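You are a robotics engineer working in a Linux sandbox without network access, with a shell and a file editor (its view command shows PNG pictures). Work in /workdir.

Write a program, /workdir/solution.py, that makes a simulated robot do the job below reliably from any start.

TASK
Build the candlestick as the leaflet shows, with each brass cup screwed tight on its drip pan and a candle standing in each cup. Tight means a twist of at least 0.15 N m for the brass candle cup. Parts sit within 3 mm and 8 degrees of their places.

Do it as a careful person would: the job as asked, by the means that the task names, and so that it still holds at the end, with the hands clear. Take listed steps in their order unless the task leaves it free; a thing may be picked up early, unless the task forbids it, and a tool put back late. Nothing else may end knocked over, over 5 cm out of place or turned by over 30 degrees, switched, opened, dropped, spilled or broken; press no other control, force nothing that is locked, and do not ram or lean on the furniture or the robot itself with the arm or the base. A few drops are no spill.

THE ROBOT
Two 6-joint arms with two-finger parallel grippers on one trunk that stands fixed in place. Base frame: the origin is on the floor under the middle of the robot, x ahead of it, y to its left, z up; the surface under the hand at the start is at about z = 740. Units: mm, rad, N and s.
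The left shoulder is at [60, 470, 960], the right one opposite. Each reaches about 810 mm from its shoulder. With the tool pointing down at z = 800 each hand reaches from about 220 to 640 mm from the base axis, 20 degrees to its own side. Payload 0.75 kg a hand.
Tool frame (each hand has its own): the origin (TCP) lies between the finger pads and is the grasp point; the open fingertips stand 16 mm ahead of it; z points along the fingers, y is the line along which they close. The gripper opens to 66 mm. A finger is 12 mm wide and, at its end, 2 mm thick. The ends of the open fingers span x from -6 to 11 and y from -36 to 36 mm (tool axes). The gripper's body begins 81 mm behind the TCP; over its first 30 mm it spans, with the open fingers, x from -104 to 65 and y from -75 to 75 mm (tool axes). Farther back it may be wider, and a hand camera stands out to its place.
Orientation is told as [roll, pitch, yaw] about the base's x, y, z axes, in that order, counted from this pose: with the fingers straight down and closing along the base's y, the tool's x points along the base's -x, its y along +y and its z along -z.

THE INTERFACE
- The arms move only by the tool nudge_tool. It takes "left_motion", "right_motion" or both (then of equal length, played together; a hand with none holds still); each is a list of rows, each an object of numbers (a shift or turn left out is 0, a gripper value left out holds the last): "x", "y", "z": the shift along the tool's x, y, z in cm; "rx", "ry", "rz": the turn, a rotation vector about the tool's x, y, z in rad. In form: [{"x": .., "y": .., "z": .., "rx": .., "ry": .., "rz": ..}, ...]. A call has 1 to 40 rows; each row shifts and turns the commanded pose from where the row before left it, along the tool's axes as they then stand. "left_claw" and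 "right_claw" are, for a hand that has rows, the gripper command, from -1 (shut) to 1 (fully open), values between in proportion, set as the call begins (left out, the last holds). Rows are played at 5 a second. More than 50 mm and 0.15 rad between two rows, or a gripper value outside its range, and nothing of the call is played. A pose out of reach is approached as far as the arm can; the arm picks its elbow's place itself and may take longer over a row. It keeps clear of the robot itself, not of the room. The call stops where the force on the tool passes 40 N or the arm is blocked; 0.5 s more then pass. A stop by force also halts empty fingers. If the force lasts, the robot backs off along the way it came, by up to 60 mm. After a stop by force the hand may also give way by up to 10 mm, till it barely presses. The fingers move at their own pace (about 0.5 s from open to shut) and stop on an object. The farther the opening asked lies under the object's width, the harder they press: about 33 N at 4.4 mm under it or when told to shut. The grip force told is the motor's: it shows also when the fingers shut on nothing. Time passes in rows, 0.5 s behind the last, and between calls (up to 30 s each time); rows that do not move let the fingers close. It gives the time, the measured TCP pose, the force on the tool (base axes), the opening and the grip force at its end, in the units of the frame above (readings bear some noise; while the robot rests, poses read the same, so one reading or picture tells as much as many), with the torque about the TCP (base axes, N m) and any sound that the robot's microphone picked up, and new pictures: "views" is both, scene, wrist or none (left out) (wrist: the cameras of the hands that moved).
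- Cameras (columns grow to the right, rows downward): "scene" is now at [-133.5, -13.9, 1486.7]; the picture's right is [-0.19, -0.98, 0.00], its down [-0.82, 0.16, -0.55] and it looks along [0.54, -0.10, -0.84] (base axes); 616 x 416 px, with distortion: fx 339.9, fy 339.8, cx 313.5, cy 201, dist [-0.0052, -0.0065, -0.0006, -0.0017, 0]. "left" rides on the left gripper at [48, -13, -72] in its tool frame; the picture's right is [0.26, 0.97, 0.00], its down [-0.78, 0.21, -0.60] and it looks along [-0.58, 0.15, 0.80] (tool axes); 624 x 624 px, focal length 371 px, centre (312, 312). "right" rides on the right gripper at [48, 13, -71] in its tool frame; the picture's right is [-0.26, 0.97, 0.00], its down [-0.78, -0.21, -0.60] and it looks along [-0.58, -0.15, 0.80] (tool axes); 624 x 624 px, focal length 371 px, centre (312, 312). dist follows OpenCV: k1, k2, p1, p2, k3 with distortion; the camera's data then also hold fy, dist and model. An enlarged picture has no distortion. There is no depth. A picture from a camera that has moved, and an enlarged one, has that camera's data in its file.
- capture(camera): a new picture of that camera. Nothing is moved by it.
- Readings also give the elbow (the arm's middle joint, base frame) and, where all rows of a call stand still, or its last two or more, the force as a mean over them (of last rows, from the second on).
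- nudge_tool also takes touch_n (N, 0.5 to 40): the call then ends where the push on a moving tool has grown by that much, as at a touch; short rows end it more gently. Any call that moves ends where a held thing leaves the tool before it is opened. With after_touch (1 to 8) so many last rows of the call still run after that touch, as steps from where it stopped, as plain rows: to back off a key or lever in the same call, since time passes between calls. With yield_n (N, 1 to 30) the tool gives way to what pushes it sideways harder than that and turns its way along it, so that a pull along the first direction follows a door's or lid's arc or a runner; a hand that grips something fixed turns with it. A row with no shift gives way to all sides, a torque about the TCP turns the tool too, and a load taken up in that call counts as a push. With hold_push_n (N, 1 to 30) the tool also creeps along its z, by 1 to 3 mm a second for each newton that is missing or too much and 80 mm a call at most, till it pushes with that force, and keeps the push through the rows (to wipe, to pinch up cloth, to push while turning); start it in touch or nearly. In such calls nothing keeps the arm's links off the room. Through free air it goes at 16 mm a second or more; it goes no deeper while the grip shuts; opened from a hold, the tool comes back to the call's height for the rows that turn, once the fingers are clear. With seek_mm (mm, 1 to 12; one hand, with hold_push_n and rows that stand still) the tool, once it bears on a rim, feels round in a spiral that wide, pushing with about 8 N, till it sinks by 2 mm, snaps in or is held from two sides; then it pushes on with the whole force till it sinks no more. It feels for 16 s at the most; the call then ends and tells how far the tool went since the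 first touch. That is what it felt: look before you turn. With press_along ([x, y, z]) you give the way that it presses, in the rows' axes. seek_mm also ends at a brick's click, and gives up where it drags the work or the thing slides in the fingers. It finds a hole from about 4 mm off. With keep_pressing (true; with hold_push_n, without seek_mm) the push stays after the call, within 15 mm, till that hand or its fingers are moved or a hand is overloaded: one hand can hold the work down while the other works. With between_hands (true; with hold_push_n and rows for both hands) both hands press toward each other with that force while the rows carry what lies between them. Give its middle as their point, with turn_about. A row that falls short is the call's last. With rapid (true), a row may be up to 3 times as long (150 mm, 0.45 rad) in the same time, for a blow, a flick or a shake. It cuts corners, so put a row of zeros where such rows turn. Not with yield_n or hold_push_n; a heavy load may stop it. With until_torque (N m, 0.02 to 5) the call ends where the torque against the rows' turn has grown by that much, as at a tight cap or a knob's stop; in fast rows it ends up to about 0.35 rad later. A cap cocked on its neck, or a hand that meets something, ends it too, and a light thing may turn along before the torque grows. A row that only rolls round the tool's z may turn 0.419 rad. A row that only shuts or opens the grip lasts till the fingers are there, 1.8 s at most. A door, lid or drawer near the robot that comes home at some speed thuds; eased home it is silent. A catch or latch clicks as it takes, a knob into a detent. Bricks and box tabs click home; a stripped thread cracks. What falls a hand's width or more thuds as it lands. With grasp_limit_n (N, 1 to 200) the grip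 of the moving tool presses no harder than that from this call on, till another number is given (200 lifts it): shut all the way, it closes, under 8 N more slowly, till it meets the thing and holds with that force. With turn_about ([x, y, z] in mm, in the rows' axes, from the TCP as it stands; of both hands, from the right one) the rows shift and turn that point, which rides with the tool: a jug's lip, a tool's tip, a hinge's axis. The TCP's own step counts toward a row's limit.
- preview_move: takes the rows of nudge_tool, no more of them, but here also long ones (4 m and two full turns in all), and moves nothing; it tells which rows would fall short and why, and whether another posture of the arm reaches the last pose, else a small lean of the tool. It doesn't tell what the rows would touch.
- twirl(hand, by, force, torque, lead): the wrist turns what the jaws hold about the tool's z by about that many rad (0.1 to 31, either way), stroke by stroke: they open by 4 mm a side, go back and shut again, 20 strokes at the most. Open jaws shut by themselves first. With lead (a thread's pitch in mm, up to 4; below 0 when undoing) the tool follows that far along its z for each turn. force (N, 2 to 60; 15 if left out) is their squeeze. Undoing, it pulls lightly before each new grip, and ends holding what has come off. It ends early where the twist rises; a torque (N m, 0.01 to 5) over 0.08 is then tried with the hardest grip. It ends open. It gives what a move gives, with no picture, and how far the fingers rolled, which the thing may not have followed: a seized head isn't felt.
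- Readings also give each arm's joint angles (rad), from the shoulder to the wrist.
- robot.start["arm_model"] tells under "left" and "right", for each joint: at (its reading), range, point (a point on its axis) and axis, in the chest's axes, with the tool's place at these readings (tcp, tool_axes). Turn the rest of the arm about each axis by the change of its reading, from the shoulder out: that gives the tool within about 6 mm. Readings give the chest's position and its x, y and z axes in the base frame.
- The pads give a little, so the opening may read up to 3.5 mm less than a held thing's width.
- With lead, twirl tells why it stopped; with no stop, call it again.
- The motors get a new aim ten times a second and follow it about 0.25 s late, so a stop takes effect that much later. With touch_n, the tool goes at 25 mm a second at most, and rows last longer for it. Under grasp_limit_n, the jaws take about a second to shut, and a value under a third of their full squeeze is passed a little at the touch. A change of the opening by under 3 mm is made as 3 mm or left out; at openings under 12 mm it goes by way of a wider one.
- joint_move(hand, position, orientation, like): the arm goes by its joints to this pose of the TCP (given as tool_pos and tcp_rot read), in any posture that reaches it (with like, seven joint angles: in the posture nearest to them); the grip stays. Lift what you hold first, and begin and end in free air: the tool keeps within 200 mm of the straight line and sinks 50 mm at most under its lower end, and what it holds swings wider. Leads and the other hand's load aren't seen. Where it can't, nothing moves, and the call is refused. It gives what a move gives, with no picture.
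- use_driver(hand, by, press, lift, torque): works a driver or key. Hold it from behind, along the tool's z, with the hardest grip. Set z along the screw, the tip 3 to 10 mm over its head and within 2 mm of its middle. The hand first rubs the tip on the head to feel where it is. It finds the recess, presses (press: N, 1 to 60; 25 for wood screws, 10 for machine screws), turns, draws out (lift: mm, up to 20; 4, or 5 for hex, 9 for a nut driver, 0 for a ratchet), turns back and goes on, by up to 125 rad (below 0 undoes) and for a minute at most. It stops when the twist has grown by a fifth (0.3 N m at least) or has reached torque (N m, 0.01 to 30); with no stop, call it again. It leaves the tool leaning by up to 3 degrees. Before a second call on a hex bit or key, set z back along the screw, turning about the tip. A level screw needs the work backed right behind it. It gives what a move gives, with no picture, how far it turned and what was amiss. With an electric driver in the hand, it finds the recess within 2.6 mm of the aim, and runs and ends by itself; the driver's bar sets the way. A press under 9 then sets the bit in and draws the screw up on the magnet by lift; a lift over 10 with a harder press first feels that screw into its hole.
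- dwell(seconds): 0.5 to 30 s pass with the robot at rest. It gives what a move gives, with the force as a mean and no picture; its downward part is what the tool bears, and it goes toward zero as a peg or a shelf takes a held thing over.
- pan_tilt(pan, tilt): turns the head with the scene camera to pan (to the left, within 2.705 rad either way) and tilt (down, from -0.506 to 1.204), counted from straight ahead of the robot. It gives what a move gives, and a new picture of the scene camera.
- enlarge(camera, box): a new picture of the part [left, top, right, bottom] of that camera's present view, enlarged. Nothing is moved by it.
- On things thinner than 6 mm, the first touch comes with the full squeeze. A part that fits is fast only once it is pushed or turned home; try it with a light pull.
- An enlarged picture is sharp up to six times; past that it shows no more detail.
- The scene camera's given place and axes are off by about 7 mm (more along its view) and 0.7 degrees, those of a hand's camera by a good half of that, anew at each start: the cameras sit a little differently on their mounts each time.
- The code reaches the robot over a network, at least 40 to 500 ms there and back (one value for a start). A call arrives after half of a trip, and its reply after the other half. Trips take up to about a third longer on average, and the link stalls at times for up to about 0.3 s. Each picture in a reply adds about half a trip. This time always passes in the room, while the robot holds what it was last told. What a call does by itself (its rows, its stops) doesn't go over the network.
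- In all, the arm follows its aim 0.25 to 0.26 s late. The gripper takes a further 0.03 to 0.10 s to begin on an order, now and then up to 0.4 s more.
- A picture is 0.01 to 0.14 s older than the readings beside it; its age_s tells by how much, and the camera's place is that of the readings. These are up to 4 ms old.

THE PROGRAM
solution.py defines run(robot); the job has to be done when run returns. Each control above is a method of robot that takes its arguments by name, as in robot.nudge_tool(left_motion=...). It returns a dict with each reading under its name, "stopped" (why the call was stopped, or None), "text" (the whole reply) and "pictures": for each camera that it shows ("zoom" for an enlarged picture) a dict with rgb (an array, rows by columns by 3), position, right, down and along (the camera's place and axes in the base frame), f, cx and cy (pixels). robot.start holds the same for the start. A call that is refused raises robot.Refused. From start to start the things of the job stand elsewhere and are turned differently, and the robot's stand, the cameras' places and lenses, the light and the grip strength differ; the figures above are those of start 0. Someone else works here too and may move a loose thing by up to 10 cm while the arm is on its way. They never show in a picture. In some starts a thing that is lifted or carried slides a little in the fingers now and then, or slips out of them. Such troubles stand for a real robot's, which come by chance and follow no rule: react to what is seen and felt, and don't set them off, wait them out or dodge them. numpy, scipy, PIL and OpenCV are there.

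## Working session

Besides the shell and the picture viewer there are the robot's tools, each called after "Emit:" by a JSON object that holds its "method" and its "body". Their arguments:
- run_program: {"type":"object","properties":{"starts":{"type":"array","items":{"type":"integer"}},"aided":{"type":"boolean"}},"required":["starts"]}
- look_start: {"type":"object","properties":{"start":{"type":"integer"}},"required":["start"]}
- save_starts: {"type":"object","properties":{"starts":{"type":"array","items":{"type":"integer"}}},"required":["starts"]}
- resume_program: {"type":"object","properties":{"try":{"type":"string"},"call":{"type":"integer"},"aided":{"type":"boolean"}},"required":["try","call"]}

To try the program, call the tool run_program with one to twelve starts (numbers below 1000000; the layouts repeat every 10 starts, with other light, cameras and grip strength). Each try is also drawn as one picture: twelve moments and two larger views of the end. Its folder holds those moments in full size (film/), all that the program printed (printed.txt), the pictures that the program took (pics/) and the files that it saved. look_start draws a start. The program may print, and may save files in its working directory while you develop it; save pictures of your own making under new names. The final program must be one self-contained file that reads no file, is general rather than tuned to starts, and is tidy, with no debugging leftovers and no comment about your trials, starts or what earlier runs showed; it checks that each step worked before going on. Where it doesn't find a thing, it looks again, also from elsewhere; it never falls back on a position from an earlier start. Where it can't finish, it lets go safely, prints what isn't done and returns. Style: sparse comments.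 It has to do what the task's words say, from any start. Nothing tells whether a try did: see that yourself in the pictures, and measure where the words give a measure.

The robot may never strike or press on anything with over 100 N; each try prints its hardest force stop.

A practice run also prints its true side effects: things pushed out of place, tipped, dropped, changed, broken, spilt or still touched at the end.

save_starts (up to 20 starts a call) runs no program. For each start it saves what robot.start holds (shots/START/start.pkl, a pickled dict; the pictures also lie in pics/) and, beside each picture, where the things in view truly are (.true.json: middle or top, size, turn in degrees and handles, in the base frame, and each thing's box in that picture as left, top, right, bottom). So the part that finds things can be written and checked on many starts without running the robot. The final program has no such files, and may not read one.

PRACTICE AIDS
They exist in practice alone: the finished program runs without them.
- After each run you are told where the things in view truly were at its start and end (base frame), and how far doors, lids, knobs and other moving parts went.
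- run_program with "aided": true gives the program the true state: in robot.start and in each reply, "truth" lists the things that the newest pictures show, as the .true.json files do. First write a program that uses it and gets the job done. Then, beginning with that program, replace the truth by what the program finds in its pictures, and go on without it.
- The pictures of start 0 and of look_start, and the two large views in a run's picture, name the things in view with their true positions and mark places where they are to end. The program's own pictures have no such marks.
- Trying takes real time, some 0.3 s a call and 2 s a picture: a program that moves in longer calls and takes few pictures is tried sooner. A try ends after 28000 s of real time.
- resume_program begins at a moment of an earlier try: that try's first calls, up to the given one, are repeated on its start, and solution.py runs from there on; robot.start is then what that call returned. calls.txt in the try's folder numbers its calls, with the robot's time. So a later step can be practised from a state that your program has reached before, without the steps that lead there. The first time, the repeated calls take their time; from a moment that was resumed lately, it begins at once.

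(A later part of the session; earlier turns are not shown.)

View /workdir/m.png

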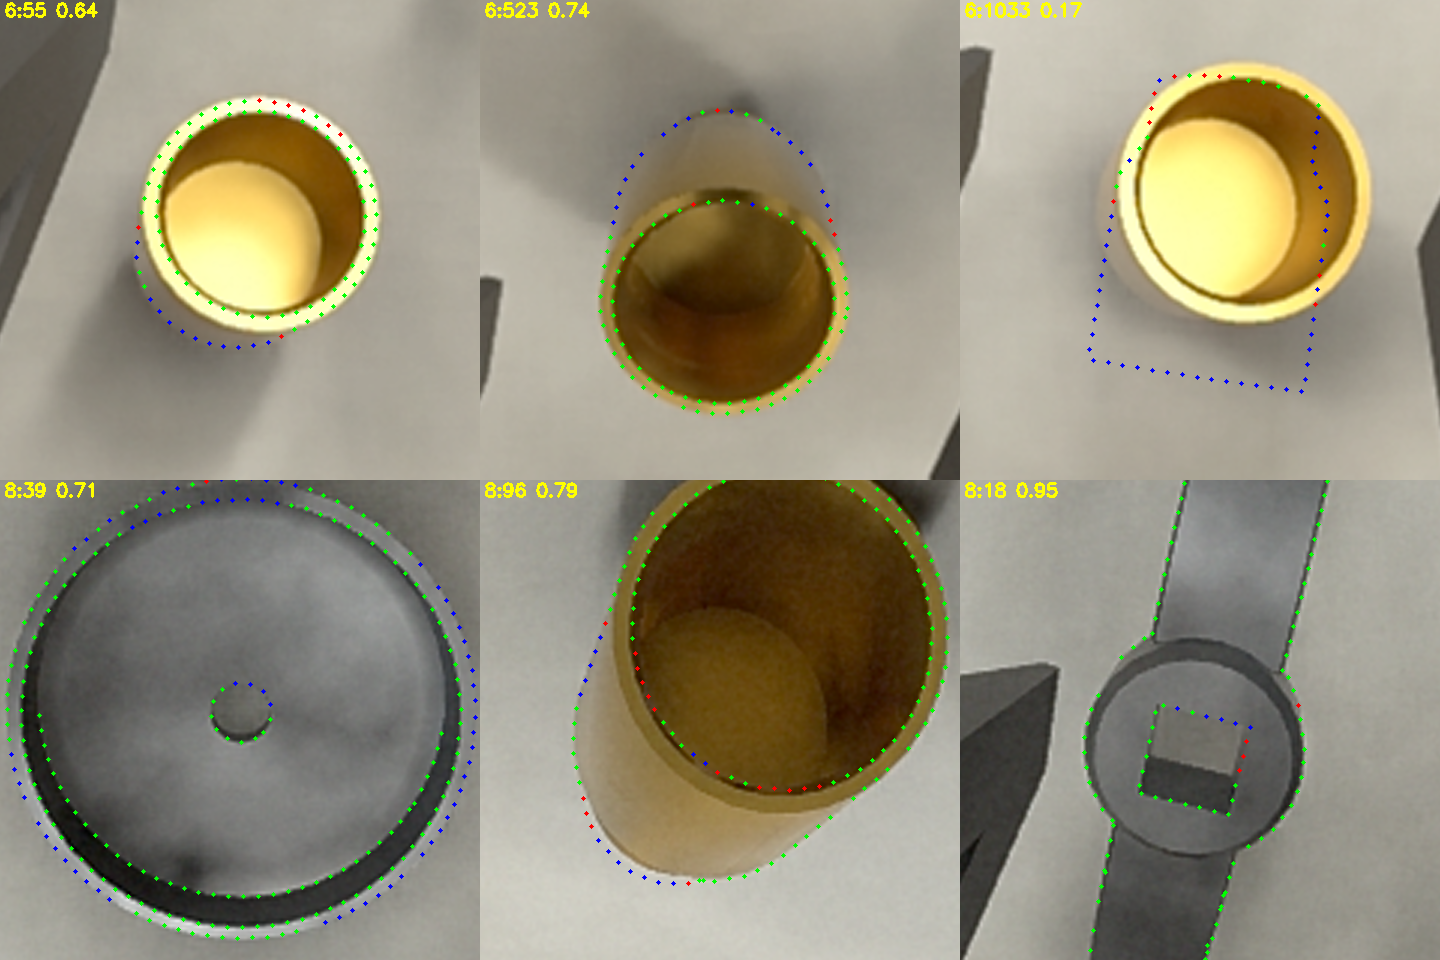

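```bash
cd /workdir; ls; wc -l dev/*.py; ls runs | tail -20; free -m
```

```text
D.pkl
G.pkl
G2.pkl
G3.pkl
__pycache__
a.png
a.txt
b.png
b.txt
build.py
by.py
ck.py
d8.py
det
dev
dev_bak1
dev_bak2
devlib.py
e1.py
eg.py
fd.py
fp.py
gm.py
gm2.py
gv.py
gv2.py
k1.py
k2.py
lag.py
lf.py
lf2.py
lg.sh
load.py
m.png
m2.png
mk.sh
mock.py
mock_a.png
mock_a.txt
mock_b.png
mock_b.txt
mont.py
ms.py
pics
rack.py
reh.py
runs
shots
show.py
solution.py
st.py
st2.py
start0
sub.py
t1.py
t2.py
t3.py
t4.py
t5.py
t6.py
t7.py
t8.py
t9.py
ta.py
ta2.py
td.py
tm.py
tm2.py
tm3.py
tp.py
why.py
why2.py
x1.py
x2.py
x3.py
x4.py
    92 dev/a_core.py
    71 dev/b_arm.py
    52 dev/base0.py
    54 dev/c_old.py
   134 dev/c_shapes.py
   243 dev/d_edges.py
    13 dev/dbg.py
   207 dev/e_find.py
   134 dev/f_belief.py
   171 dev/g_hand.py
   195 dev/h_plan.py
   196 dev/i_eyes.py
   333 dev/j_skills.py
   327 dev/k_plan.py
   213 dev/l_job.py
   117 dev/z_dev.py
  2552 total
010_start0
011_start0
012_start0
013_start0
014_start0
015_start0
016_start0
017_start0
018_start0
019_start0
020_start0
021_start3
021_start6
021_start8
021_start9
022_start3
023_start3
024_start3
025_start3
026_start6
               total        used        free      shared  buff/cache   available
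Mem:            3984         343        3193          13         675        3641
Swap:              0           0           0
```

```bash
cd /workdir; cat dev/a_core.py dev/b_arm.py dev/c_shapes.py
```

```text
"""Builds the candlestick: foot, ball, long arm, spacer, short arm, pans, cups, candles."""
from collections import namedtuple
from functools import lru_cache

import cv2
import numpy as np
from scipy.interpolate import CubicSpline
from scipy.spatial import cKDTree
from scipy.spatial.transform import Rotation

TABLE = 740.0
UP = np.array([0.0, 0.0, 1.0])
HANDS = ("left", "right")


# ---------------------------------------------------------------- geometry

def rot_x(a):
    c, s = np.cos(a), np.sin(a)
    return np.array([[1, 0, 0], [0, c, -s], [0, s, c]])


def rot_y(a):
    c, s = np.cos(a), np.sin(a)
    return np.array([[c, 0, s], [0, 1, 0], [-s, 0, c]])


def rot_z(a):
    c, s = np.cos(a), np.sin(a)
    return np.array([[c, -s, 0], [s, c, 0], [0, 0, 1]])


def rot_exp(w):
    return cv2.Rodrigues(np.asarray(w, float))[0]


def rot_log(R):
    return Rotation.from_matrix(R).as_rotvec()


def frame(p=(0, 0, 0), R=None):
    T = np.eye(4)
    T[:3, 3] = p
    if R is not None:
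        T[:3, :3] = R
    return T


def inv(T):
    return frame(-T[:3, :3].T @ T[:3, 3], T[:3, :3].T)


def apply(T, X):
    return np.asarray(X, float) @ T[:3, :3].T + T[:3, 3]


def twist(v):
    return frame(v[:3], rot_exp(v[3:]))


def untwist(T):
    return np.r_[T[:3, 3], rot_log(T[:3, :3])]


def shifted(T, d):
    return frame(T[:3, 3] + d, T[:3, :3])


def blend(A, B, s):
    w = rot_log(A[:3, :3].T @ B[:3, :3])
    return frame(A[:3, 3] + s * (B[:3, 3] - A[:3, 3]), A[:3, :3] @ rot_exp(s * w))


def norm(v):
    return float(np.linalg.norm(v))


def unit(v):
    return np.asarray(v, float) / max(norm(v), 1e-9)


def wrap(a, period=2 * np.pi):
    return (a + period / 2) % period - period / 2


def heading(v):
    return float(np.arctan2(v[1], v[0]))


def flat(az):
    return np.array([np.cos(az), np.sin(az), 0.0])


# ---------------------------------------------------------------- kinematics

SHOULDER = {"left": np.array([60.0, 470.0, 960.0]), "right": np.array([60.0, -470.0, 960.0])}
UPPER, FORE, WRIST = 305.9, 300.0, 200.0
ELBOW_OFFSET = 0.1974
DOWNWARD = np.diag([-1.0, 1.0, -1.0])
FLANGE = rot_y(np.pi / 2)
LOWEST = np.array([-2.6, -2.9, 0.22, -2.5, 0.22, -2.9])
HIGHEST = np.array([2.6, -0.17, 2.75, 2.5, 2.1, 2.9])
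STRENGTH, STRAIN_PER_MM = 1.1, 0.0014


def turns(axis, angles):
    """Rotation matrices about one coordinate axis, for an array of angles."""
    i, j = (axis + 1) % 3, (axis + 2) % 3
    R = np.zeros(np.shape(angles) + (3, 3))
    R[..., axis, axis] = 1
    R[..., i, i] = R[..., j, j] = np.cos(angles)
    R[..., j, i] = np.sin(angles)
    R[..., i, j] = -R[..., j, i]
    return R


def frames(p, R):
    T = np.zeros(np.broadcast_shapes(np.shape(p)[:-1], np.shape(R)[:-2]) + (4, 4))
    T[..., :3, :3], T[..., :3, 3], T[..., 3, 3] = R, p, 1
    return T


def links(hand, q):
    """Elbow, wrist centre and tool frame for joint angles (swing, upper arm, elbow, roll, pitch, roll)."""
    swing = turns(2, q[..., 0])
    elbow = SHOULDER[hand] + UPPER * (swing @ turns(1, q[..., 1]))[..., 0]
    fore = swing @ turns(1, q[..., 1] + q[..., 2])
    wrist = elbow + FORE * fore[..., 0]
    R = fore @ turns(0, q[..., 3]) @ turns(1, q[..., 4]) @ turns(0, q[..., 5]) @ FLANGE
    return elbow, wrist, frames(wrist + WRIST * R[..., 2], R)


def forward(hand, q):
    return links(hand, q)[2]


def backward(hand, T):
    """Joint angles for tool frames; out of reach the elbow comes out straight."""
    w = T[..., :3, 3] - WRIST * T[..., :3, 2] - SHOULDER[hand]
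    far = np.linalg.norm(w, axis=-1)
    d = np.clip(far, 50, UPPER + FORE - 1e-3)
    swing = np.arctan2(w[..., 1], w[..., 0])
    upper = -np.arcsin(w[..., 2] / far) - np.arccos((UPPER ** 2 + d ** 2 - FORE ** 2) / (2 * UPPER * d))
    bend = np.arccos((d ** 2 - UPPER ** 2 - FORE ** 2) / (2 * UPPER * FORE))
    M = turns(1, -upper - bend) @ turns(2, -swing) @ T[..., :3, :3] @ FLANGE.T
    return np.stack([swing, upper, bend, np.arctan2(M[..., 1, 0], -M[..., 2, 0]),
                     np.arccos(np.clip(M[..., 0, 0], -1, 1)), np.arctan2(M[..., 0, 1], M[..., 0, 2])], -1)


def leeway(q):
    """Distance to the nearest joint limit; below zero the posture is not used."""
    return np.minimum(q - LOWEST, HIGHEST - q).min(-1)


def strain(q, mass):
    """The moment of the arm and its load on the shoulder, in kg m."""
    fore = q[..., 1] + q[..., 2]
    outward = np.cos(fore) * np.cos(q[..., 4]) - np.sin(fore) * np.sin(q[..., 4]) * np.cos(q[..., 3])
    return (0.601 + 0.306 * mass) * np.cos(q[..., 1]) + (0.353 + 0.3 * mass) * np.cos(fore) + (0.058 + 0.205 * mass) * outward


def read_pose(reply, hand):
    return frame(reply[hand + "_tool_pos"], Rotation.from_euler("xyz", reply[hand + "_tcp_rot"]).as_matrix() @ DOWNWARD)

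# ---------------------------------------------------------------- shapes of the parts

IRON, BRASS, WAX, STEEL, BLACK, LINE = range(6)


def ring(r, z, n=32, x=0.0, phase=0.0):
    a = phase + np.arange(n) * 2 * np.pi / n
    return np.stack([x + r * np.cos(a), r * np.sin(a), np.full(n, float(z))], 1)


def square(side, z):
    return ring(side / np.sqrt(2), z, 4, phase=np.pi / 4)


def lathe(profile, n=32, x=0.0):
    return np.vstack([ring(r, z, n, x) for r, z in profile])


def grid(xs, ys, zs):
    return np.array([(x, y, z) for x in xs for y in ys for z in zs], float)


def balls(centres, r):
    return np.c_[centres, np.full(len(centres), float(r))]


def column(r, low, high, x=0.0):
    return balls([(x, 0, z) for z in np.linspace(low, high, int((high - low) / r) + 2)], r)


class Shape:
    """Convex pieces (points, stuff) and inner outlines (points, piece, side they show on, near or far half, pixels per mm needed)."""

    def __init__(self, pieces, loops=(), roughness=0.1):
        self.V = np.vstack([p[0] for p in list(pieces) + list(loops)])
        ends = np.cumsum([0] + [len(p[0]) for p in list(pieces) + list(loops)])
        spans = list(zip(ends[:-1], ends[1:]))
        self.pieces = [(a, b, p[1]) for (a, b), p in zip(spans, pieces)]
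        self.loops = [(a, b) + tuple(p[1:]) for (a, b), p in zip(spans[len(pieces):], loops)]
        self.middle = (self.V.min(0) + self.V.max(0)) / 2
        self.radius = float(np.linalg.norm(self.V - self.middle, axis=1).max())
        self.stuff, self.roughness = pieces[0][1], roughness


class Kind:
    """A kind of part: its shape, spheres that cover it, its turn symmetry (0: round) and where the fingers take it.

    grip is (height on the axis, how far ahead of the TCP that point lies, width, turns of the closing line in degrees).
    """

    def __init__(self, name, shape, spheres, symmetry, grip, count=1, side=None, mass=0.03):
        self.name, self.shape, self.spheres, self.symmetry = name, shape, np.vstack(spheres), symmetry
        self.grip, self.count, self.side, self.mass = grip, count, side, mass
        self.height = float(shape.V[:, 2].max())


def stud(top, length, x=0.0):
    return lathe([(2.89, top - length), (2.89, top - 1.0), (2.09, top)], 12, x), STEEL


def arm_kind(name, low, high, reach, seat, top, path, grip):
    """The origin is under the hub; the path is the middle line of one strap."""
    pieces = [(lathe([(10.5, 0), (12.9, 2.36), (12.9, high - low - 1.6), (11.3, high - low)], 24), IRON)]
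    path = np.array(path) - [0, low]
    k = np.r_[0, np.cumsum(np.linalg.norm(np.diff(path, axis=0), axis=1) ** 0.5)]
    line = CubicSpline(k, path, bc_type="natural")(np.linspace(0, k[-1], 13))
    along = np.gradient(line, axis=0, edge_order=2)
    across = along[:, ::-1] * [-1, 1] / np.linalg.norm(along, axis=1)[:, None]
    seat, top = seat - low, top - low
    spheres = [column(13.5, 7, high - low - 7)]
    for s in (1, -1):
        cuts = [[[s * q[0], y, q[1]] for q in (p + 2.24 * n, p - 2.24 * n) for y in (-7.8, 7.8)] for p, n in zip(line, across)]
        pieces += [(np.array(a + b), IRON) for a, b in zip(cuts, cuts[1:])]
        pieces += [(lathe([(7.8, seat - 7.1), (11.9, seat - 3.1), (11.9, seat)], 24, s * reach), IRON), stud(top, top - seat, s * reach)]
        spheres += [balls(np.c_[s * line[1:, 0], np.zeros(12), line[1:, 1]], 8.5),
                    [(s * reach, 0, seat - 5, 12), (s * reach, 0, top - 5, 5)]]
    kind = Kind(name, Shape(pieces, [(square(10.84, high - low), 0, 1, 0, 0)]), spheres, 2, grip, side=8.0, mass=0.29)
    kind.reach, kind.seat, kind.hub, kind.stud = reach, seat, high - low, top - seat
    return kind


ROUND = range(0, 360, 15)
POST_TOP, POST_SQUARE, POST_BASE = 157.4, 138.0, 22.0
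FOOT = Kind("foot", Shape([(lathe([(63.2, 0), (62.7, 6.9), (45, 14.0), (25, 19.9), (12, POST_BASE)], 48), IRON),
                           (np.vstack([square(9.63, POST_BASE), square(9.63, POST_SQUARE), square(5.62, 143.1)]), IRON),
                           stud(POST_TOP, 14.3)]),
            [balls(ring(50, -2, 20), 14.5), balls(ring(28, -2, 8), 22), [(0, 0, 0, 24)], column(7, 26, 151)],
            4, (70, 0, 9.6, range(0, 360, 90)))
BALL = Kind("ball", Shape([(lathe([(14.3, 0), (17.1, 5), (19.3, 10), (20.2, 15), (20.8, 20), (20.2, 25), (19.6, 30),
                                   (16.3, 37.4), (7.7, 40)]), IRON)], [(square(10.8, 40), 0, 1, 0, 0)]),
            [[(0, 0, 20, 22)]], 4, (20, 10, 41, ROUND), side=20.6, mass=0.29)
SPACER = Kind("spacer", Shape([(lathe(zip((11, 12.5, 13.1, 13.3, 13.5, 13.3, 13.1, 12.5, 11), np.linspace(0, 34, 9)), 8), BRASS)],
                              [(square(10.85, 34), 0, 1, 0, 0)]),
              [column(14, 8, 26)], 4, (18, 6, 25, np.arange(22.5, 360, 45)), side=12.4, mass=0.11)
LONG = arm_kind("long arm", 30.04, 46.6, 117.9, 44.55, 57.4, [(10, 38.6), (25, 36), (45, 21.6), (65, 7.5), (85, 2.7), (105.3, 9),
                                                              (114.7, 22), (118, 39)], (8.5, 9, 25.8, (0, 180)))
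SHORT = arm_kind("short arm", 22.04, 54.6, 81.9, 34.7, 47.2, [(10, 30.9), (20, 28.2), (34, 15), (47, 5.1), (60, 1.9), (75.7, 9),
                                                              (80.4, 19), (82.2, 30)], (24, 8, 25.8, ROUND))
PAN = Kind("pan", Shape([(lathe([(14, 0), (25.05, 2.8), (26.1, 10.8)]), IRON)],
                        [(ring(24.5, 10.8), 0, 1, 0, 2), (ring(26.1, 10.8), 0, 1, 1, 2), (ring(23.6, 4.55), 0, 1, -1, 0),
                         (ring(3.63, 2.9, 12), 0, 1, 0, 0)]),
           [balls(ring(18, 5, 10), 9), [(0, 0, 2, 9)]], 0, (8, 11.5, 52, ROUND), 5)
CUP = Kind("cup", Shape([(lathe([(10.3, 0), (10.3, 6.9)], 24), BRASS), (lathe([(10.3, 6.9), (13.1, 11.9), (13.3, 34.4)], 24), BRASS)],
                        [(ring(12, 34.4, 24), 1, 1, 0, 0)]),
           [column(14, 9, 26)], 0, (24, 6.5, 26.5, ROUND), 5, side=13.3)
CANDLE = Kind("candle", Shape([(lathe([(9, 0), (10.4, 4), (10.4, 71.9), (4.1, 78.9)], 24), WAX)], [(ring(10.4, 71.9, 24), 0, 1, 1, 0)]),
              [column(11, 8, 72), [(0, 0, 82, 4)]], 0, (58, 2, 20.8, ROUND), 5, side=10.4)
RACK = Kind("rack", Shape([(grid(np.clip((x - 24, x + 24), -114.5, 114.5), (-17.8, 17.8), (0, 20)), WAX) for x in range(-96, 97, 48)]
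                          + [(grid((s * 114.5, s * 136.5), (-12, 12), (0, 3)), IRON) for s in (1, -1)],
                          [(ring(11.2, 20, 16, 48 * (k - 2)), k, 1, 0, 0) for k in range(5)], roughness=1.2),
            [balls(grid(np.linspace(-108.5, 108.5, 21), (-11.8, 11.8), (5, 14)), 6), balls(grid(np.linspace(-108.5, 108.5, 15), [0], [14]), 6),
             balls(grid((-131, -120, 120, 131), (-6, 6), [-1]), 7)], 2, None)
LEAFLET = Kind("leaflet", Shape([(grid((0, 2), (-210, 210), (1, 297)) @ rot_y(np.pi / 6).T, STEEL)], roughness=2.0),
               [balls(grid([27], range(-200, 201, 25), range(10, 290, 25)) @ rot_y(np.pi / 6).T, 30)], 1, None)
KINDS = (FOOT, BALL, LONG, SPACER, SHORT, PAN, CUP, CANDLE, RACK, LEAFLET)


def section(z, back, front, inner, outer):
    return [[x, y, z] for x in (back, front) for y in (inner, outer)]


def jaws(width, *sections):
    return Shape([(np.array(sum(piece, [])) * [1, s, 1] + [0, s * width / 2, 0], BLACK) for s in (1, -1) for piece in sections])


def blades(width):
    return jaws(width, (section(16, -5, 5, -0.05, 1.5), [[-23.7, 4.9, -38], [14.8, 4.9, -38], [16.3, 23.5, -38], [-23.7, 23.5, -38]]))


def roots(width):
    return jaws(width, (section(-36, -23, 15, 4.5, 24), section(-40, -24.5, 18, 4.5, 27), section(-47, -26.5, 21, 4.5, 30),
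                        section(-54, -29, 21, 5, 31), section(-60, -31, 17, 5, 32)),
                (section(-60, -31, 17, 5, 32), section(-78, -31, 15, 5, 32)))
```

```bash
cd /workdir; cat dev/d_edges.py dev/e_find.py
```

```text
# ---------------------------------------------------------------- pictures and edge fitting

class View:
    """A picture as brightness and yellowness, with the lens and the camera's frame."""

    def __init__(self, rgb, f, cx, cy, T):
        self.rgb, self.f, self.c, self.T = rgb, f, np.array([cx, cy]), T
        self.h, self.w = rgb.shape[:2]
        self._layers = None

    @classmethod
    def of(cls, pic):
        T = frame(pic["position"], np.stack([pic["right"], pic["down"], pic["along"]], 1))
        T[:3, :3] = Rotation.from_matrix(T[:3, :3]).as_matrix()
        return cls(np.ascontiguousarray(pic["rgb"][..., :3]), pic["f"], pic["cx"] - 0.5, pic["cy"] - 0.5, T)

    @classmethod
    def stitched(cls, pics, f):
        tiles = [cls.of(pic) for pic in pics]
        low = np.min([-v.c / v.f for v in tiles], 0)
        size = ((np.max([([v.w, v.h] - v.c) / v.f for v in tiles], 0) - low) * f).astype(int)
        rgb = np.zeros((size[1], size[0], 3), np.uint8)
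        for v in tiles:
            M = np.c_[np.eye(2) * f / v.f, -f * (low + v.c / v.f)]
            cv2.warpAffine(v.rgb, M, tuple(size), rgb, cv2.INTER_LINEAR, cv2.BORDER_TRANSPARENT)
        return cls(rgb, f, *(-low * f), tiles[0].T)

    @property
    def layers(self):
        if self._layers is None:
            c = cv2.GaussianBlur(self.rgb.astype(np.float32), (0, 0), 0.7)
            self._layers = cv2.transform(c, np.float32([[0.33, 0.42, 0.25], [0.6, 0.4, -1.0]]))
        return self._layers

    def pixel(self, P):
        return self.c + self.f * P[..., :2] / np.maximum(P[..., 2:], 5.0)

    def project(self, X):
        return self.pixel(apply(inv(self.T), X))

    def ray(self, uv):
        d = (np.asarray(uv, float) - self.c) / self.f
        return np.concatenate([d, np.ones(d.shape[:-1] + (1,))], -1) @ self.T[:3, :3].T

    def on_plane(self, uv, z):
        d = self.ray(uv)
        return self.T[:3, 3] + d * (z - self.T[2, 3]) / d[..., 2:]

    def inside(self, uv, rim=3):
        return (uv[..., 0] > rim) & (uv[..., 0] < self.w - 1 - rim) & (uv[..., 1] > rim) & (uv[..., 1] < self.h - 1 - rim)

    def silhouette(self, bodies, scale=1.0, corner=(0, 0), size=None):
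        mask = np.zeros(size or (round(self.h * scale), round(self.w * scale)), np.uint8)
        for shape, T in bodies:
            P = apply(T, shape.V)
            uv = np.round(np.clip((self.pixel(P) + 0.5) * scale - 0.5 - corner, -9000, 9000) * 8).astype(np.int32)
            for a, b, stuff in shape.pieces:
                if P[a:b, 2].min() > 5 or stuff == BLACK:
                    cv2.fillConvexPoly(mask, cv2.convexHull(uv[a:b]), 1, cv2.LINE_8, 3)
        return mask

    def sample(self, uv, image=None):
        uv = np.asarray(uv, np.float32)
        image = self.layers if image is None else image
        out = cv2.remap(image, uv.reshape(len(uv), -1, 2), None, cv2.INTER_LINEAR, borderMode=cv2.BORDER_REPLICATE)
        return out.reshape(uv.shape[:-1] + image.shape[2:])


class Outline:
    """Points on the visible edges of bodies (shape, frame in the camera); the first `count` bodies give points."""

    def __init__(self, view, bodies, count, step=5.0, margin=2.0):
        polygons, halves = [], {}
        for k, (shape, T) in enumerate(bodies):
            P = apply(T, shape.V)
            uv = view.pixel(P)
            first = len(polygons)
            for a, b, stuff in shape.pieces:
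                ok = P[a:b, 2].min() > 5 or stuff == BLACK
                hull = a + cv2.convexHull(uv[a:b].astype(np.float32), returnPoints=False)[:, 0]
                polygons.append((k, hull, uv[hull], stuff, norm(P[a:b].mean(0)), -1, ok))
            eye = inv(T)[:3, 3]
            for a, b, piece, side, half, finest in shape.loops if k < count else ():
                middle = shape.V[a:b].mean(0)
                sight = eye - middle
                if side * sight[2] > 0.25 * norm(sight) and polygons[first + piece][6] and view.f > finest * norm(sight):
                    loop = np.arange(a, b)
                    if cv2.contourArea(uv[loop].astype(np.float32), True) < 0:
                        loop = loop[::-1]
                    halves[len(polygons)] = half * (shape.V[loop] - middle) @ sight >= 0
                    polygons.append((k, loop, uv[loop], LINE, 0.0, first + piece, True))
        self.label = np.full((view.h, view.w), -1, np.int16)
        for i in sorted(range(len(polygons)), key=lambda i: -polygons[i][4]):
            if polygons[i][5] < 0 and polygons[i][6]:
                corners = np.round(np.clip(polygons[i][2], -9000, 9000) * 8).astype(np.int32)
                cv2.fillConvexPoly(self.label, corners, i, cv2.LINE_8, 3)
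        rows = []
        for i, (k, index, uv, stuff, _, host, ok) in enumerate(polygons):
            if k >= count or not ok:
                continue
            side = np.roll(uv, -1, 0) - uv
            size = np.maximum(np.hypot(*side.T), 1e-6)
            arc = np.r_[0, np.cumsum(size)]
            s = np.arange(step / 2, min(arc[-1], 4000), step)
            j = np.searchsorted(arc, s) - 1
            if i in halves:
                s, j = s[halves[i][j]], j[halves[i][j]]
            mix = (s - arc[j]) / size[j]
            rows.append(np.c_[uv[j] + side[j] * mix[:, None], side[j, 1] / size[j], -side[j, 0] / size[j],
                              index[j], np.roll(index, -1)[j], mix, np.full((len(s), 4), (k, stuff, i, host))])
        rows = np.vstack(rows) if rows else np.zeros((0, 11))
        rows = rows[view.inside(rows[:, :2], margin + 3)]
        stuffs = np.array([p[3] for p in polygons] + [-1])
        owners = np.array([p[0] for p in polygons] + [-1])

        def label_at(offset):
            at = np.round(rows[:, :2] + offset * rows[:, 2:4]).astype(int)
            return self.label[at[:, 1], at[:, 0]]

        inner, outer, rim = label_at(-1.5), label_at(margin), label_at(0.9)
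        body, stuff, piece, host = rows[:, 7:].T.astype(int)
        shown = (owners[inner] == body) & (stuffs[inner] == stuff) & (label_at(0) >= 0)
        behind = np.array([p[4] for p in polygons] + [1e9])
        dark = np.isin(stuffs, (IRON, BLACK))
        clear = lambda j: (j < 0) | ((behind[j] > behind[piece]) & (stuffs[j] != stuff) & ~(dark[j] & dark[piece]))
        keep = np.where(host < 0, shown & clear(outer) & (clear(rim) | (rim == piece)), (inner == host) & (outer == host))
        if bodies[0][0].stuff == IRON and len(rows):
            light, yellow = view.sample(rows[:, :2] - 2 * rows[:, 2:4]).T
            keep &= yellow < 0.55 * (light + 10)
        rows = rows[keep]
        self.owner = owners
        self.uv, self.normal = rows[:, :2], rows[:, 2:4]
        self.a, self.b, self.mix = rows[:, 4].astype(int), rows[:, 5].astype(int), rows[:, 6:7]
        self.body, self.stuff = rows[:, 7].astype(int), rows[:, 8].astype(int)
        self.X = np.zeros((len(rows), 3))
        for k in range(count):
            m = self.body == k
            V = bodies[k][0].V
            self.X[m] = V[self.a[m]] * (1 - self.mix[m]) + V[self.b[m]] * self.mix[m]


def edge_strength(inner, outer, stuff):
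    """How well the step from the inner to the outer colour suits an edge of that stuff."""
    level = 0.5 * (inner[..., 0] + outer[..., 0]) + 25
    light = (outer[..., 0] - inner[..., 0]) / level
    yellow = (inner[..., 1] - outer[..., 1]) / level
    stuff = stuff.reshape((-1,) + (1,) * (light.ndim - 1))
    dark = np.hypot(np.maximum(light, -0.35 * light), 0.8 * np.minimum(yellow, 0))
    gold = np.hypot(np.maximum(yellow, 0), 0.35 * light)
    return np.where((stuff == BRASS) | (stuff == WAX), gold,
                    np.where((stuff == LINE) | (stuff == STEEL), np.hypot(light, 0.7 * yellow), dark))


def best_shift(view, line, reach):
    """The shift of the whole outline, in pixels, that puts it on edges, and how well it does."""
    pick = np.unique(np.linspace(0, len(line.uv) - 1, 140).astype(int))
    stride = max(1.5, reach / 20)
    grid = np.arange(-reach, reach + 0.1, stride)
    shifts = np.stack(np.meshgrid(grid, grid), -1).reshape(-1, 2)
    shifts = shifts[np.hypot(*shifts.T) <= reach]
    at = line.uv[pick, None] + shifts
    off = line.normal[pick, None] * max(1.5, 0.8 * stride)
    strength = edge_strength(view.sample(at - off), view.sample(at + off), line.stuff[pick])
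    score = (strength / (strength + 0.15) * view.inside(at)).mean(0) * (1 - 0.12 * (shifts ** 2).sum(1) / reach ** 2)
    return shifts[np.argmax(score)], float(score.max())


def find_edges(view, line, reach):
    """For each outline point: how far along its normal the edge lies, and a weight."""
    steps = np.arange(-int(reach) - 2, int(reach) + 3)
    at = line.uv[:, None] + line.normal[:, None] * steps[:, None]
    side = line.normal[:, None, ::-1] * [-1.3, 1.3]
    strip = (view.sample(at - side) + view.sample(at) + view.sample(at + side)) / 3
    strength = edge_strength(strip[:, :-2], strip[:, 2:], line.stuff)
    slope = np.linalg.norm((strip[:, 2:] - strip[:, :-2]) * np.float32([1, 0.7]), axis=2)
    peak = (slope[:, 1:-1] >= slope[:, :-2]) & (slope[:, 1:-1] >= slope[:, 2:])
    merit = strength[:, 1:-1] / (strength[:, 1:-1] + 0.25) * peak * np.exp(-0.5 * (steps[2:-2] / (0.7 * reach)) ** 2)
    j = merit.argmax(1) + 1
    i = np.arange(len(j))
    before, here, after = slope[i, j - 1], slope[i, j], slope[i, j + 1]
    offset = steps[j + 1] + np.clip(0.5 * (before - after) / np.minimum(before - 2 * here + after, -1e-6), -0.5, 0.5)
    weight = np.clip((strength[i, j] - 0.035) / 0.12, 0, 1) * peak[i, j - 1]
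    return offset, weight


def edge_rows(view, line, frames):
    """Change of each point's normal offset with a small move (shift, turn) of its body in its own axes."""
    J = np.zeros((len(line.uv), 6))
    for k, T in enumerate(frames):
        m = line.body == k
        P = apply(T, line.X[m])
        n = line.normal[m]
        g = view.f / P[:, 2:] * np.c_[n, -(n * P[:, :2]).sum(1) / P[:, 2]] @ T[:3, :3]
        J[m] = np.c_[g, np.cross(line.X[m], g)]
    return J


class Fit:
    """Frame T of a rigid group in the camera; H and v say what the edges alone tell about a small move from it."""

    def __init__(self, T, H, v, count, points):
        self.T, self.H, self.v, self.count, self.points = T, H, v, count, points
        self.share, self.believed = count / max(points, 1), False


def fit_edges(view, group, T, prior, hiding=(), search=0.0, reaches=(7, 5, 3, 2.5, 2)):
    """Fits a group [(shape, frame in the group)] whose frame in the camera is near T; prior is a 6 x 6 information matrix."""
    start = T

    def outline(T):
        return Outline(view, [(s, T @ F) for s, F in group] + list(hiding), len(group), step)

    size = max(norm(apply(F, s.middle)) * 0.3 + s.radius for s, F in group) * view.f / max(T[2, 3], 40)
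    step = float(np.clip(size / 18, 2.5, 7))
    grain = float(np.clip(0.35 * view.f / norm(T[:3, 3]), 1, 1.7)) if group[0][0].stuff != BLACK else 1.0
    for index, reach in enumerate(((None,) if search else ()) + tuple(reaches)):
        line = outline(T)
        if len(line.uv) < 10:
            return Fit(start, np.zeros((6, 6)), np.zeros(6), 0, 0)
        for k, (_, F) in enumerate(group):
            line.X[line.body == k] = apply(F, line.X[line.body == k])
        line.body[:] = 0
        J = edge_rows(view, line, [T])
        if reach is None:
            offset = line.normal @ best_shift(view, line, search)[0]
            weight, reach = np.ones(len(offset)), 1e3
        else:
            reach *= grain
            offset, weight = find_edges(view, line, reach)
        moved, move = untwist(inv(start) @ T), np.zeros(6)
        noise = max(0.6, 0.3 * min(reach, 6)) * np.sqrt(max(1.0, len(offset) / 40))
        for scale in (1.0, 0.5, 0.35, 0.35):
            w = weight / (1 + ((offset - J @ move) / (scale * reach)) ** 2) ** 2 / noise ** 2
            H, v = (J.T * w) @ J, (J.T * w) @ offset
            move = np.linalg.solve(H + prior, v - prior @ moved)
        T = T @ twist(move)
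    good = (np.abs(offset - J @ move) < grain) & (weight > 0.3)
    return Fit(T, H, v - H @ move, int(good.sum()), len(good))


def spread(*sigmas):
    return np.diag(1 / np.array(sigmas, float) ** 2)

# ---------------------------------------------------------------- finding parts on the table

BENCH = np.array([[190.0, -520.0], [830.0, 620.0]])
UPRIGHT, LYING, UPSIDE_DOWN = range(3)


def on_bench(X, rim=0.0):
    return ((X[..., :2] > BENCH[0] + rim) & (X[..., :2] < BENCH[1] - rim)).all(-1)


def resting(kind, rest, xy=(0, 0), yaw=0.0):
    """Frame of a part that rests on the table with its middle over xy."""
    R = rot_z(yaw) @ (np.eye(3), rot_x(-np.pi / 2), rot_x(np.pi))[rest]
    middle = R @ kind.shape.middle
    z = kind.side - middle[2] if rest == LYING else -(kind.shape.V @ R[2]).min()
    return frame((xy[0] - middle[0], xy[1] - middle[1], TABLE + z), R)


def rest_of(T):
    return UPRIGHT if T[2, 2] > 0.7 else UPSIDE_DOWN if T[2, 2] < -0.7 else LYING


def rests_of(kind, anyhow):
    if not anyhow:
        return [LYING if kind is CUP else UPRIGHT]
    return [UPRIGHT] + [LYING] * bool(kind.side) + [UPSIDE_DOWN] * (kind in (PAN, CUP))


def yaw_of(T):
    return heading(T[:3, 2]) - np.pi / 2 if rest_of(T) == LYING else heading(T[:3, 0])


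def rested(kind, T):
    return resting(kind, rest_of(T), apply(T, kind.shape.middle), yaw_of(T))


def in_own_axes(T, sigmas):
    """Covariance of a small move of T, given sigmas along and about the axes that T is told in."""
    R = np.kron(np.eye(2), T[:3, :3])
    return R.T @ np.diag(np.square(sigmas)) @ R


class Colours:
    """Maps of how dark, how yellow and how much like the bare table each pixel is."""

    def __init__(self, view):
        rgb = cv2.GaussianBlur(view.rgb, (0, 0), 0.8).astype(np.float32)
        light, yellow, red = cv2.split(cv2.transform(rgb, np.float32([[0.33, 0.42, 0.25], [0.6, 0.4, -1], [1, -1, 0]])))
        yellow, red = yellow / (light + 10), red / (light + 10)
        uv = np.stack(np.meshgrid(np.arange(0, view.w, 6), np.arange(0, view.h, 6)), -1)
        top = on_bench(view.on_plane(uv, TABLE), 70) & (view.ray(uv)[..., 2] < 0) & (light[::6, ::6] > 45)
        level, tint, flush = np.log(light[::6, ::6] + 1), yellow[::6, ::6], red[::6, ::6]
        top |= top.sum() < 50
        grey = top & (tint < np.percentile(tint[top], 40) + 0.08)
        x, y = uv[..., 0] / view.w - 0.5, uv[..., 1] / view.h - 0.5
        terms = np.stack([x * 0 + 1, x, y, x * x, x * y, y * y], -1)
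        base = np.full(level.shape, np.percentile(level[grey], 60))
        for band in (0.3, 0.22, 0.16):
            use = grey & (np.abs(level - base) < band)
            A = terms[use]
            base = terms @ np.linalg.solve(A.T @ A + np.diag([1e-6, 1, 1, 3, 3, 3]), A.T @ level[use])
        self.light = light / cv2.resize(np.exp(base).astype(np.float32), (view.w, view.h))
        yellow, red = yellow - np.median(tint[use]), red - np.median(flush[use])
        self.yellow = np.clip((yellow - 0.16) / 0.2, 0, 1)
        self.dark = np.clip((0.72 - self.light) / 0.25, 0, 1) * (1 - self.yellow)
        size = int(22 * view.f / max(view.T[2, 3] - TABLE, 150) * max(-view.T[2, 2], 0.5)) // 2 * 2 + 1
        self.filled = cv2.morphologyEx(self.dark, cv2.MORPH_CLOSE, np.ones((size, size), np.uint8))
        self.coloured = (yellow > 0.2) | (np.abs(red) > 0.13)
        self.bare = ~self.coloured & (self.light > 0.62) & (self.light < 1.24)

    def of(self, kind):
        return self.filled if kind is PAN else self.dark if kind.shape.stuff == IRON else self.yellow


def yaws_of(kind, rest):
    period = 2 * np.pi if rest == LYING else np.pi if kind.symmetry == 2 else 0
    steps = period * max(kind.shape.radius, 22) / 11
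    return np.linspace(0, period, int(steps) + 1, endpoint=False)


def proposals(view, colour, kind, rests, taken, region):
    """Places where the part's silhouette fits the colour map: (score, frame), best first."""
    height = view.T[2, 3] - TABLE
    cell, scale = max(0.15 * height, 25.0), min(1.0, 0.55 * height / view.f)
    small = cv2.resize(colour * (1 - 0.6 * taken), None, fx=scale, fy=scale, interpolation=cv2.INTER_AREA)
    pad = 200
    small = cv2.copyMakeBorder(small, pad, pad, pad, pad, cv2.BORDER_CONSTANT)
    to_small = lambda X: (view.project(X) + 0.5) * scale - 0.5
    camera, found = inv(view.T), []
    for x in np.arange(region[0][0], region[1][0], cell) + cell / 2:
        for y in np.arange(region[0][1], region[1][1], cell) + cell / 2:
            for rest in rests:
                middle = apply(resting(kind, rest, (x, y)), kind.shape.middle)
                depth = apply(camera, middle)[2]
                if depth < 60 or not view.inside(view.project(middle), -20):
                    continue
                at = to_small(middle)
                reach = np.ceil(np.abs(to_small(middle + square(cell + 8, 0)) - at).max(0)).astype(int)
                half = int(1.25 * kind.shape.radius * view.f * scale / depth) + 4
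                corner = np.round(at).astype(int) - half
                low, high = corner - reach + pad, corner + reach + 2 * half + 1 + pad
                window = small[max(low[1], 0):high[1], max(low[0], 0):high[0]]
                if window.shape != tuple(high - low)[::-1] or window.sum() < 25:
                    continue
                for yaw in yaws_of(kind, rest):
                    T = resting(kind, rest, (x, y), yaw)
                    mask = view.silhouette([(kind.shape, camera @ T)], scale, corner, (2 * half + 1,) * 2)
                    if window.sum() < 0.4 * mask.sum():
                        break
                    rim = cv2.dilate(mask, np.ones((5, 5), np.uint8)) - mask
                    score = cv2.matchTemplate(window, np.float32(mask / mask.sum() - rim / rim.sum()), cv2.TM_CCORR)
                    for j, i in np.argwhere((score > 0.2) & (score == cv2.dilate(score, np.ones((7, 7), np.uint8)))):
                        X = view.on_plane((at + (i, j) - reach + 0.5) / scale - 0.5, middle[2])
                        if np.abs(X - middle).max() < cell / 2 + 6:
                            found.append((float(score[j, i]), shifted(T, X - middle)))
    kept = []
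    for score, T in sorted(found, key=lambda f: -f[0]):
        near = [K for _, K in kept if norm(apply(K, kind.shape.middle) - apply(T, kind.shape.middle)) < 14]
        if len(near) < 4 and not any(np.trace(K[:3, :3].T @ T[:3, :3]) > 2.97 for K in near):
            kept.append((score, T))
    return kept


def overlapping(view, shape, T, bodies):
    """Those of the bodies (in the camera's frame) that may touch the shape's outline in the picture."""
    P = apply(T, shape.middle)
    kept = []
    for other, F in bodies:
        Q = apply(F, other.middle)
        apart = np.arccos(np.clip(unit(P) @ unit(Q), -1, 1))
        if apart < 1.15 * (shape.radius / norm(P) + other.radius / norm(Q)) + 0.08 or other.stuff == BLACK:
            kept.append((other, F))
    return kept


def spheres_at(kind, T):
    return np.c_[apply(T, kind.spheres[:, :3]), kind.spheres[:, 3]]


def gap(A, B):
    """Smallest distance between two sets of spheres."""
    if not len(A) or not len(B):
        return 1e3
    return float((np.linalg.norm(A[:, None, :3] - B[:, :3], axis=2) - A[:, 3:] - B[:, 3]).min())


class Sighting:
    """A proposal fitted to the edges; merit weighs edges met and colour covered."""

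    def __init__(self, view, colours, kind, T, bodies):
        camera = inv(view.T)
        hiding = overlapping(view, kind.shape, camera @ T, bodies)
        turning = 0.25 if kind.symmetry or rest_of(T) == LYING else 0.01
        sight = np.r_[T[:3, :3].T @ (T[:3, 3] - view.T[:3, 3]) * 0.02, 0, 0, 0]
        prior = np.linalg.inv(in_own_axes(T, (5, 5, 1.5, 0.012, 0.012, turning)) + np.outer(sight, sight))
        spins = np.arange(4) * np.pi / 8 if kind.symmetry == 4 and rest_of(T) != LYING else (0,)
        reach = max(4.0, 6 * view.f / norm(apply(camera, T[:3, 3])))
        fits = [fit_edges(view, [(kind.shape, np.eye(4))], camera @ T @ frame(R=rot_z(spin)), prior, hiding,
                          1.4 * reach if kind.shape.stuff == IRON else 0, (reach, 0.7 * reach, 3, 2, 2)) for spin in spins]
        self.kind, self.fit = kind, max(fits, key=lambda f: f.share)
        T = view.T @ self.fit.T
        rest = rest_of(T)
        middle = apply(resting(kind, rest), kind.shape.middle)
        xy = view.on_plane(view.project(apply(T, kind.shape.middle)), middle[2])
        self.T = resting(kind, rest, xy, yaw_of(T))
        line = Outline(view, [(kind.shape, self.fit.T)] + hiding, 1, 3)
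        shown = (line.owner[line.label] == 0) & (line.label >= 0)
        if kind.shape.stuff == IRON:
            shown &= colours.yellow < 0.9
        self.fill = float(colours.of(kind)[shown].mean()) if shown.any() else 0.0
        self.seen = shown.sum() / max(view.silhouette([(kind.shape, self.fit.T)]).sum(), 1)
        self.merit = self.fit.share * min(1.0, self.fill / 0.7) * min(1.0, self.seen / 0.7) ** 0.5 * (0.85 if rest == UPSIDE_DOWN else 1)


def leaflet_in(view):
    """The leaflet's frame, from the upper corners of the brightest sheet before the wall."""
    light = view.layers[..., 0]
    band = np.round(view.project(grid([850], range(-250, 250, 5), range(830, 920, 10))))
    paper = np.uint8(light > 0.88 * np.percentile(view.sample(band)[:, 0], 85))
    labels = cv2.connectedComponents(cv2.morphologyEx(paper, cv2.MORPH_CLOSE, np.ones((7, 7), np.uint8)))[1]
    met = view.sample(band, np.float32(labels)).astype(int)
    uv = cv2.findNonZero(np.uint8(labels == np.bincount(met[met > 0]).argmax()))[:, 0]
    left, right = view.on_plane(uv[(uv @ [[1, -1], [1, 1]]).argmin(0)], TABLE + LEAFLET.height)
    R = rot_z(heading(left - right) - np.pi / 2)
    return frame((left + right) / 2 - R @ LEAFLET.shape.middle * 2, R)


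def detect(view, wanted, known, hiding=(), region=BENCH, colours=None, barred=lambda X: False):
    """Finds the wanted parts {kind: (how many, rests)} beside the known ones [(kind, frame)]."""
    colours = colours or Colours(view)
    camera, known, found = inv(view.T), list(known), []
    bodies = lambda: [(kind.shape, camera @ T) for kind, T in known] + list(hiding)
    missing = lambda kind: wanted[kind][0] - sum(s.kind is kind for s in found)
    free = lambda kind, T: not barred(apply(T, kind.shape.middle)) and all(gap(spheres_at(kind, T), spheres_at(*k)) > -7 for k in known)
    for least in (0.72, 0.5):
        taken, sightings = view.silhouette(bodies()).astype(np.float32), []
        for kind, (_, rests) in wanted.items():
            if missing(kind):
                places = [T for _, T in proposals(view, colours.of(kind), kind, rests, taken, region) if free(kind, T)]
                tries = (missing(kind) + 7) * min(4, sum(len(yaws_of(kind, rest)) for rest in rests))
                sightings += [Sighting(view, colours, kind, T, bodies()) for T in places[:tries]]
        for s in sorted(sightings, key=lambda s: -s.merit):
            if s.merit > least and missing(s.kind) and free(s.kind, s.T):
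                found.append(s)
                known.append((s.kind, s.T))
    return found
```

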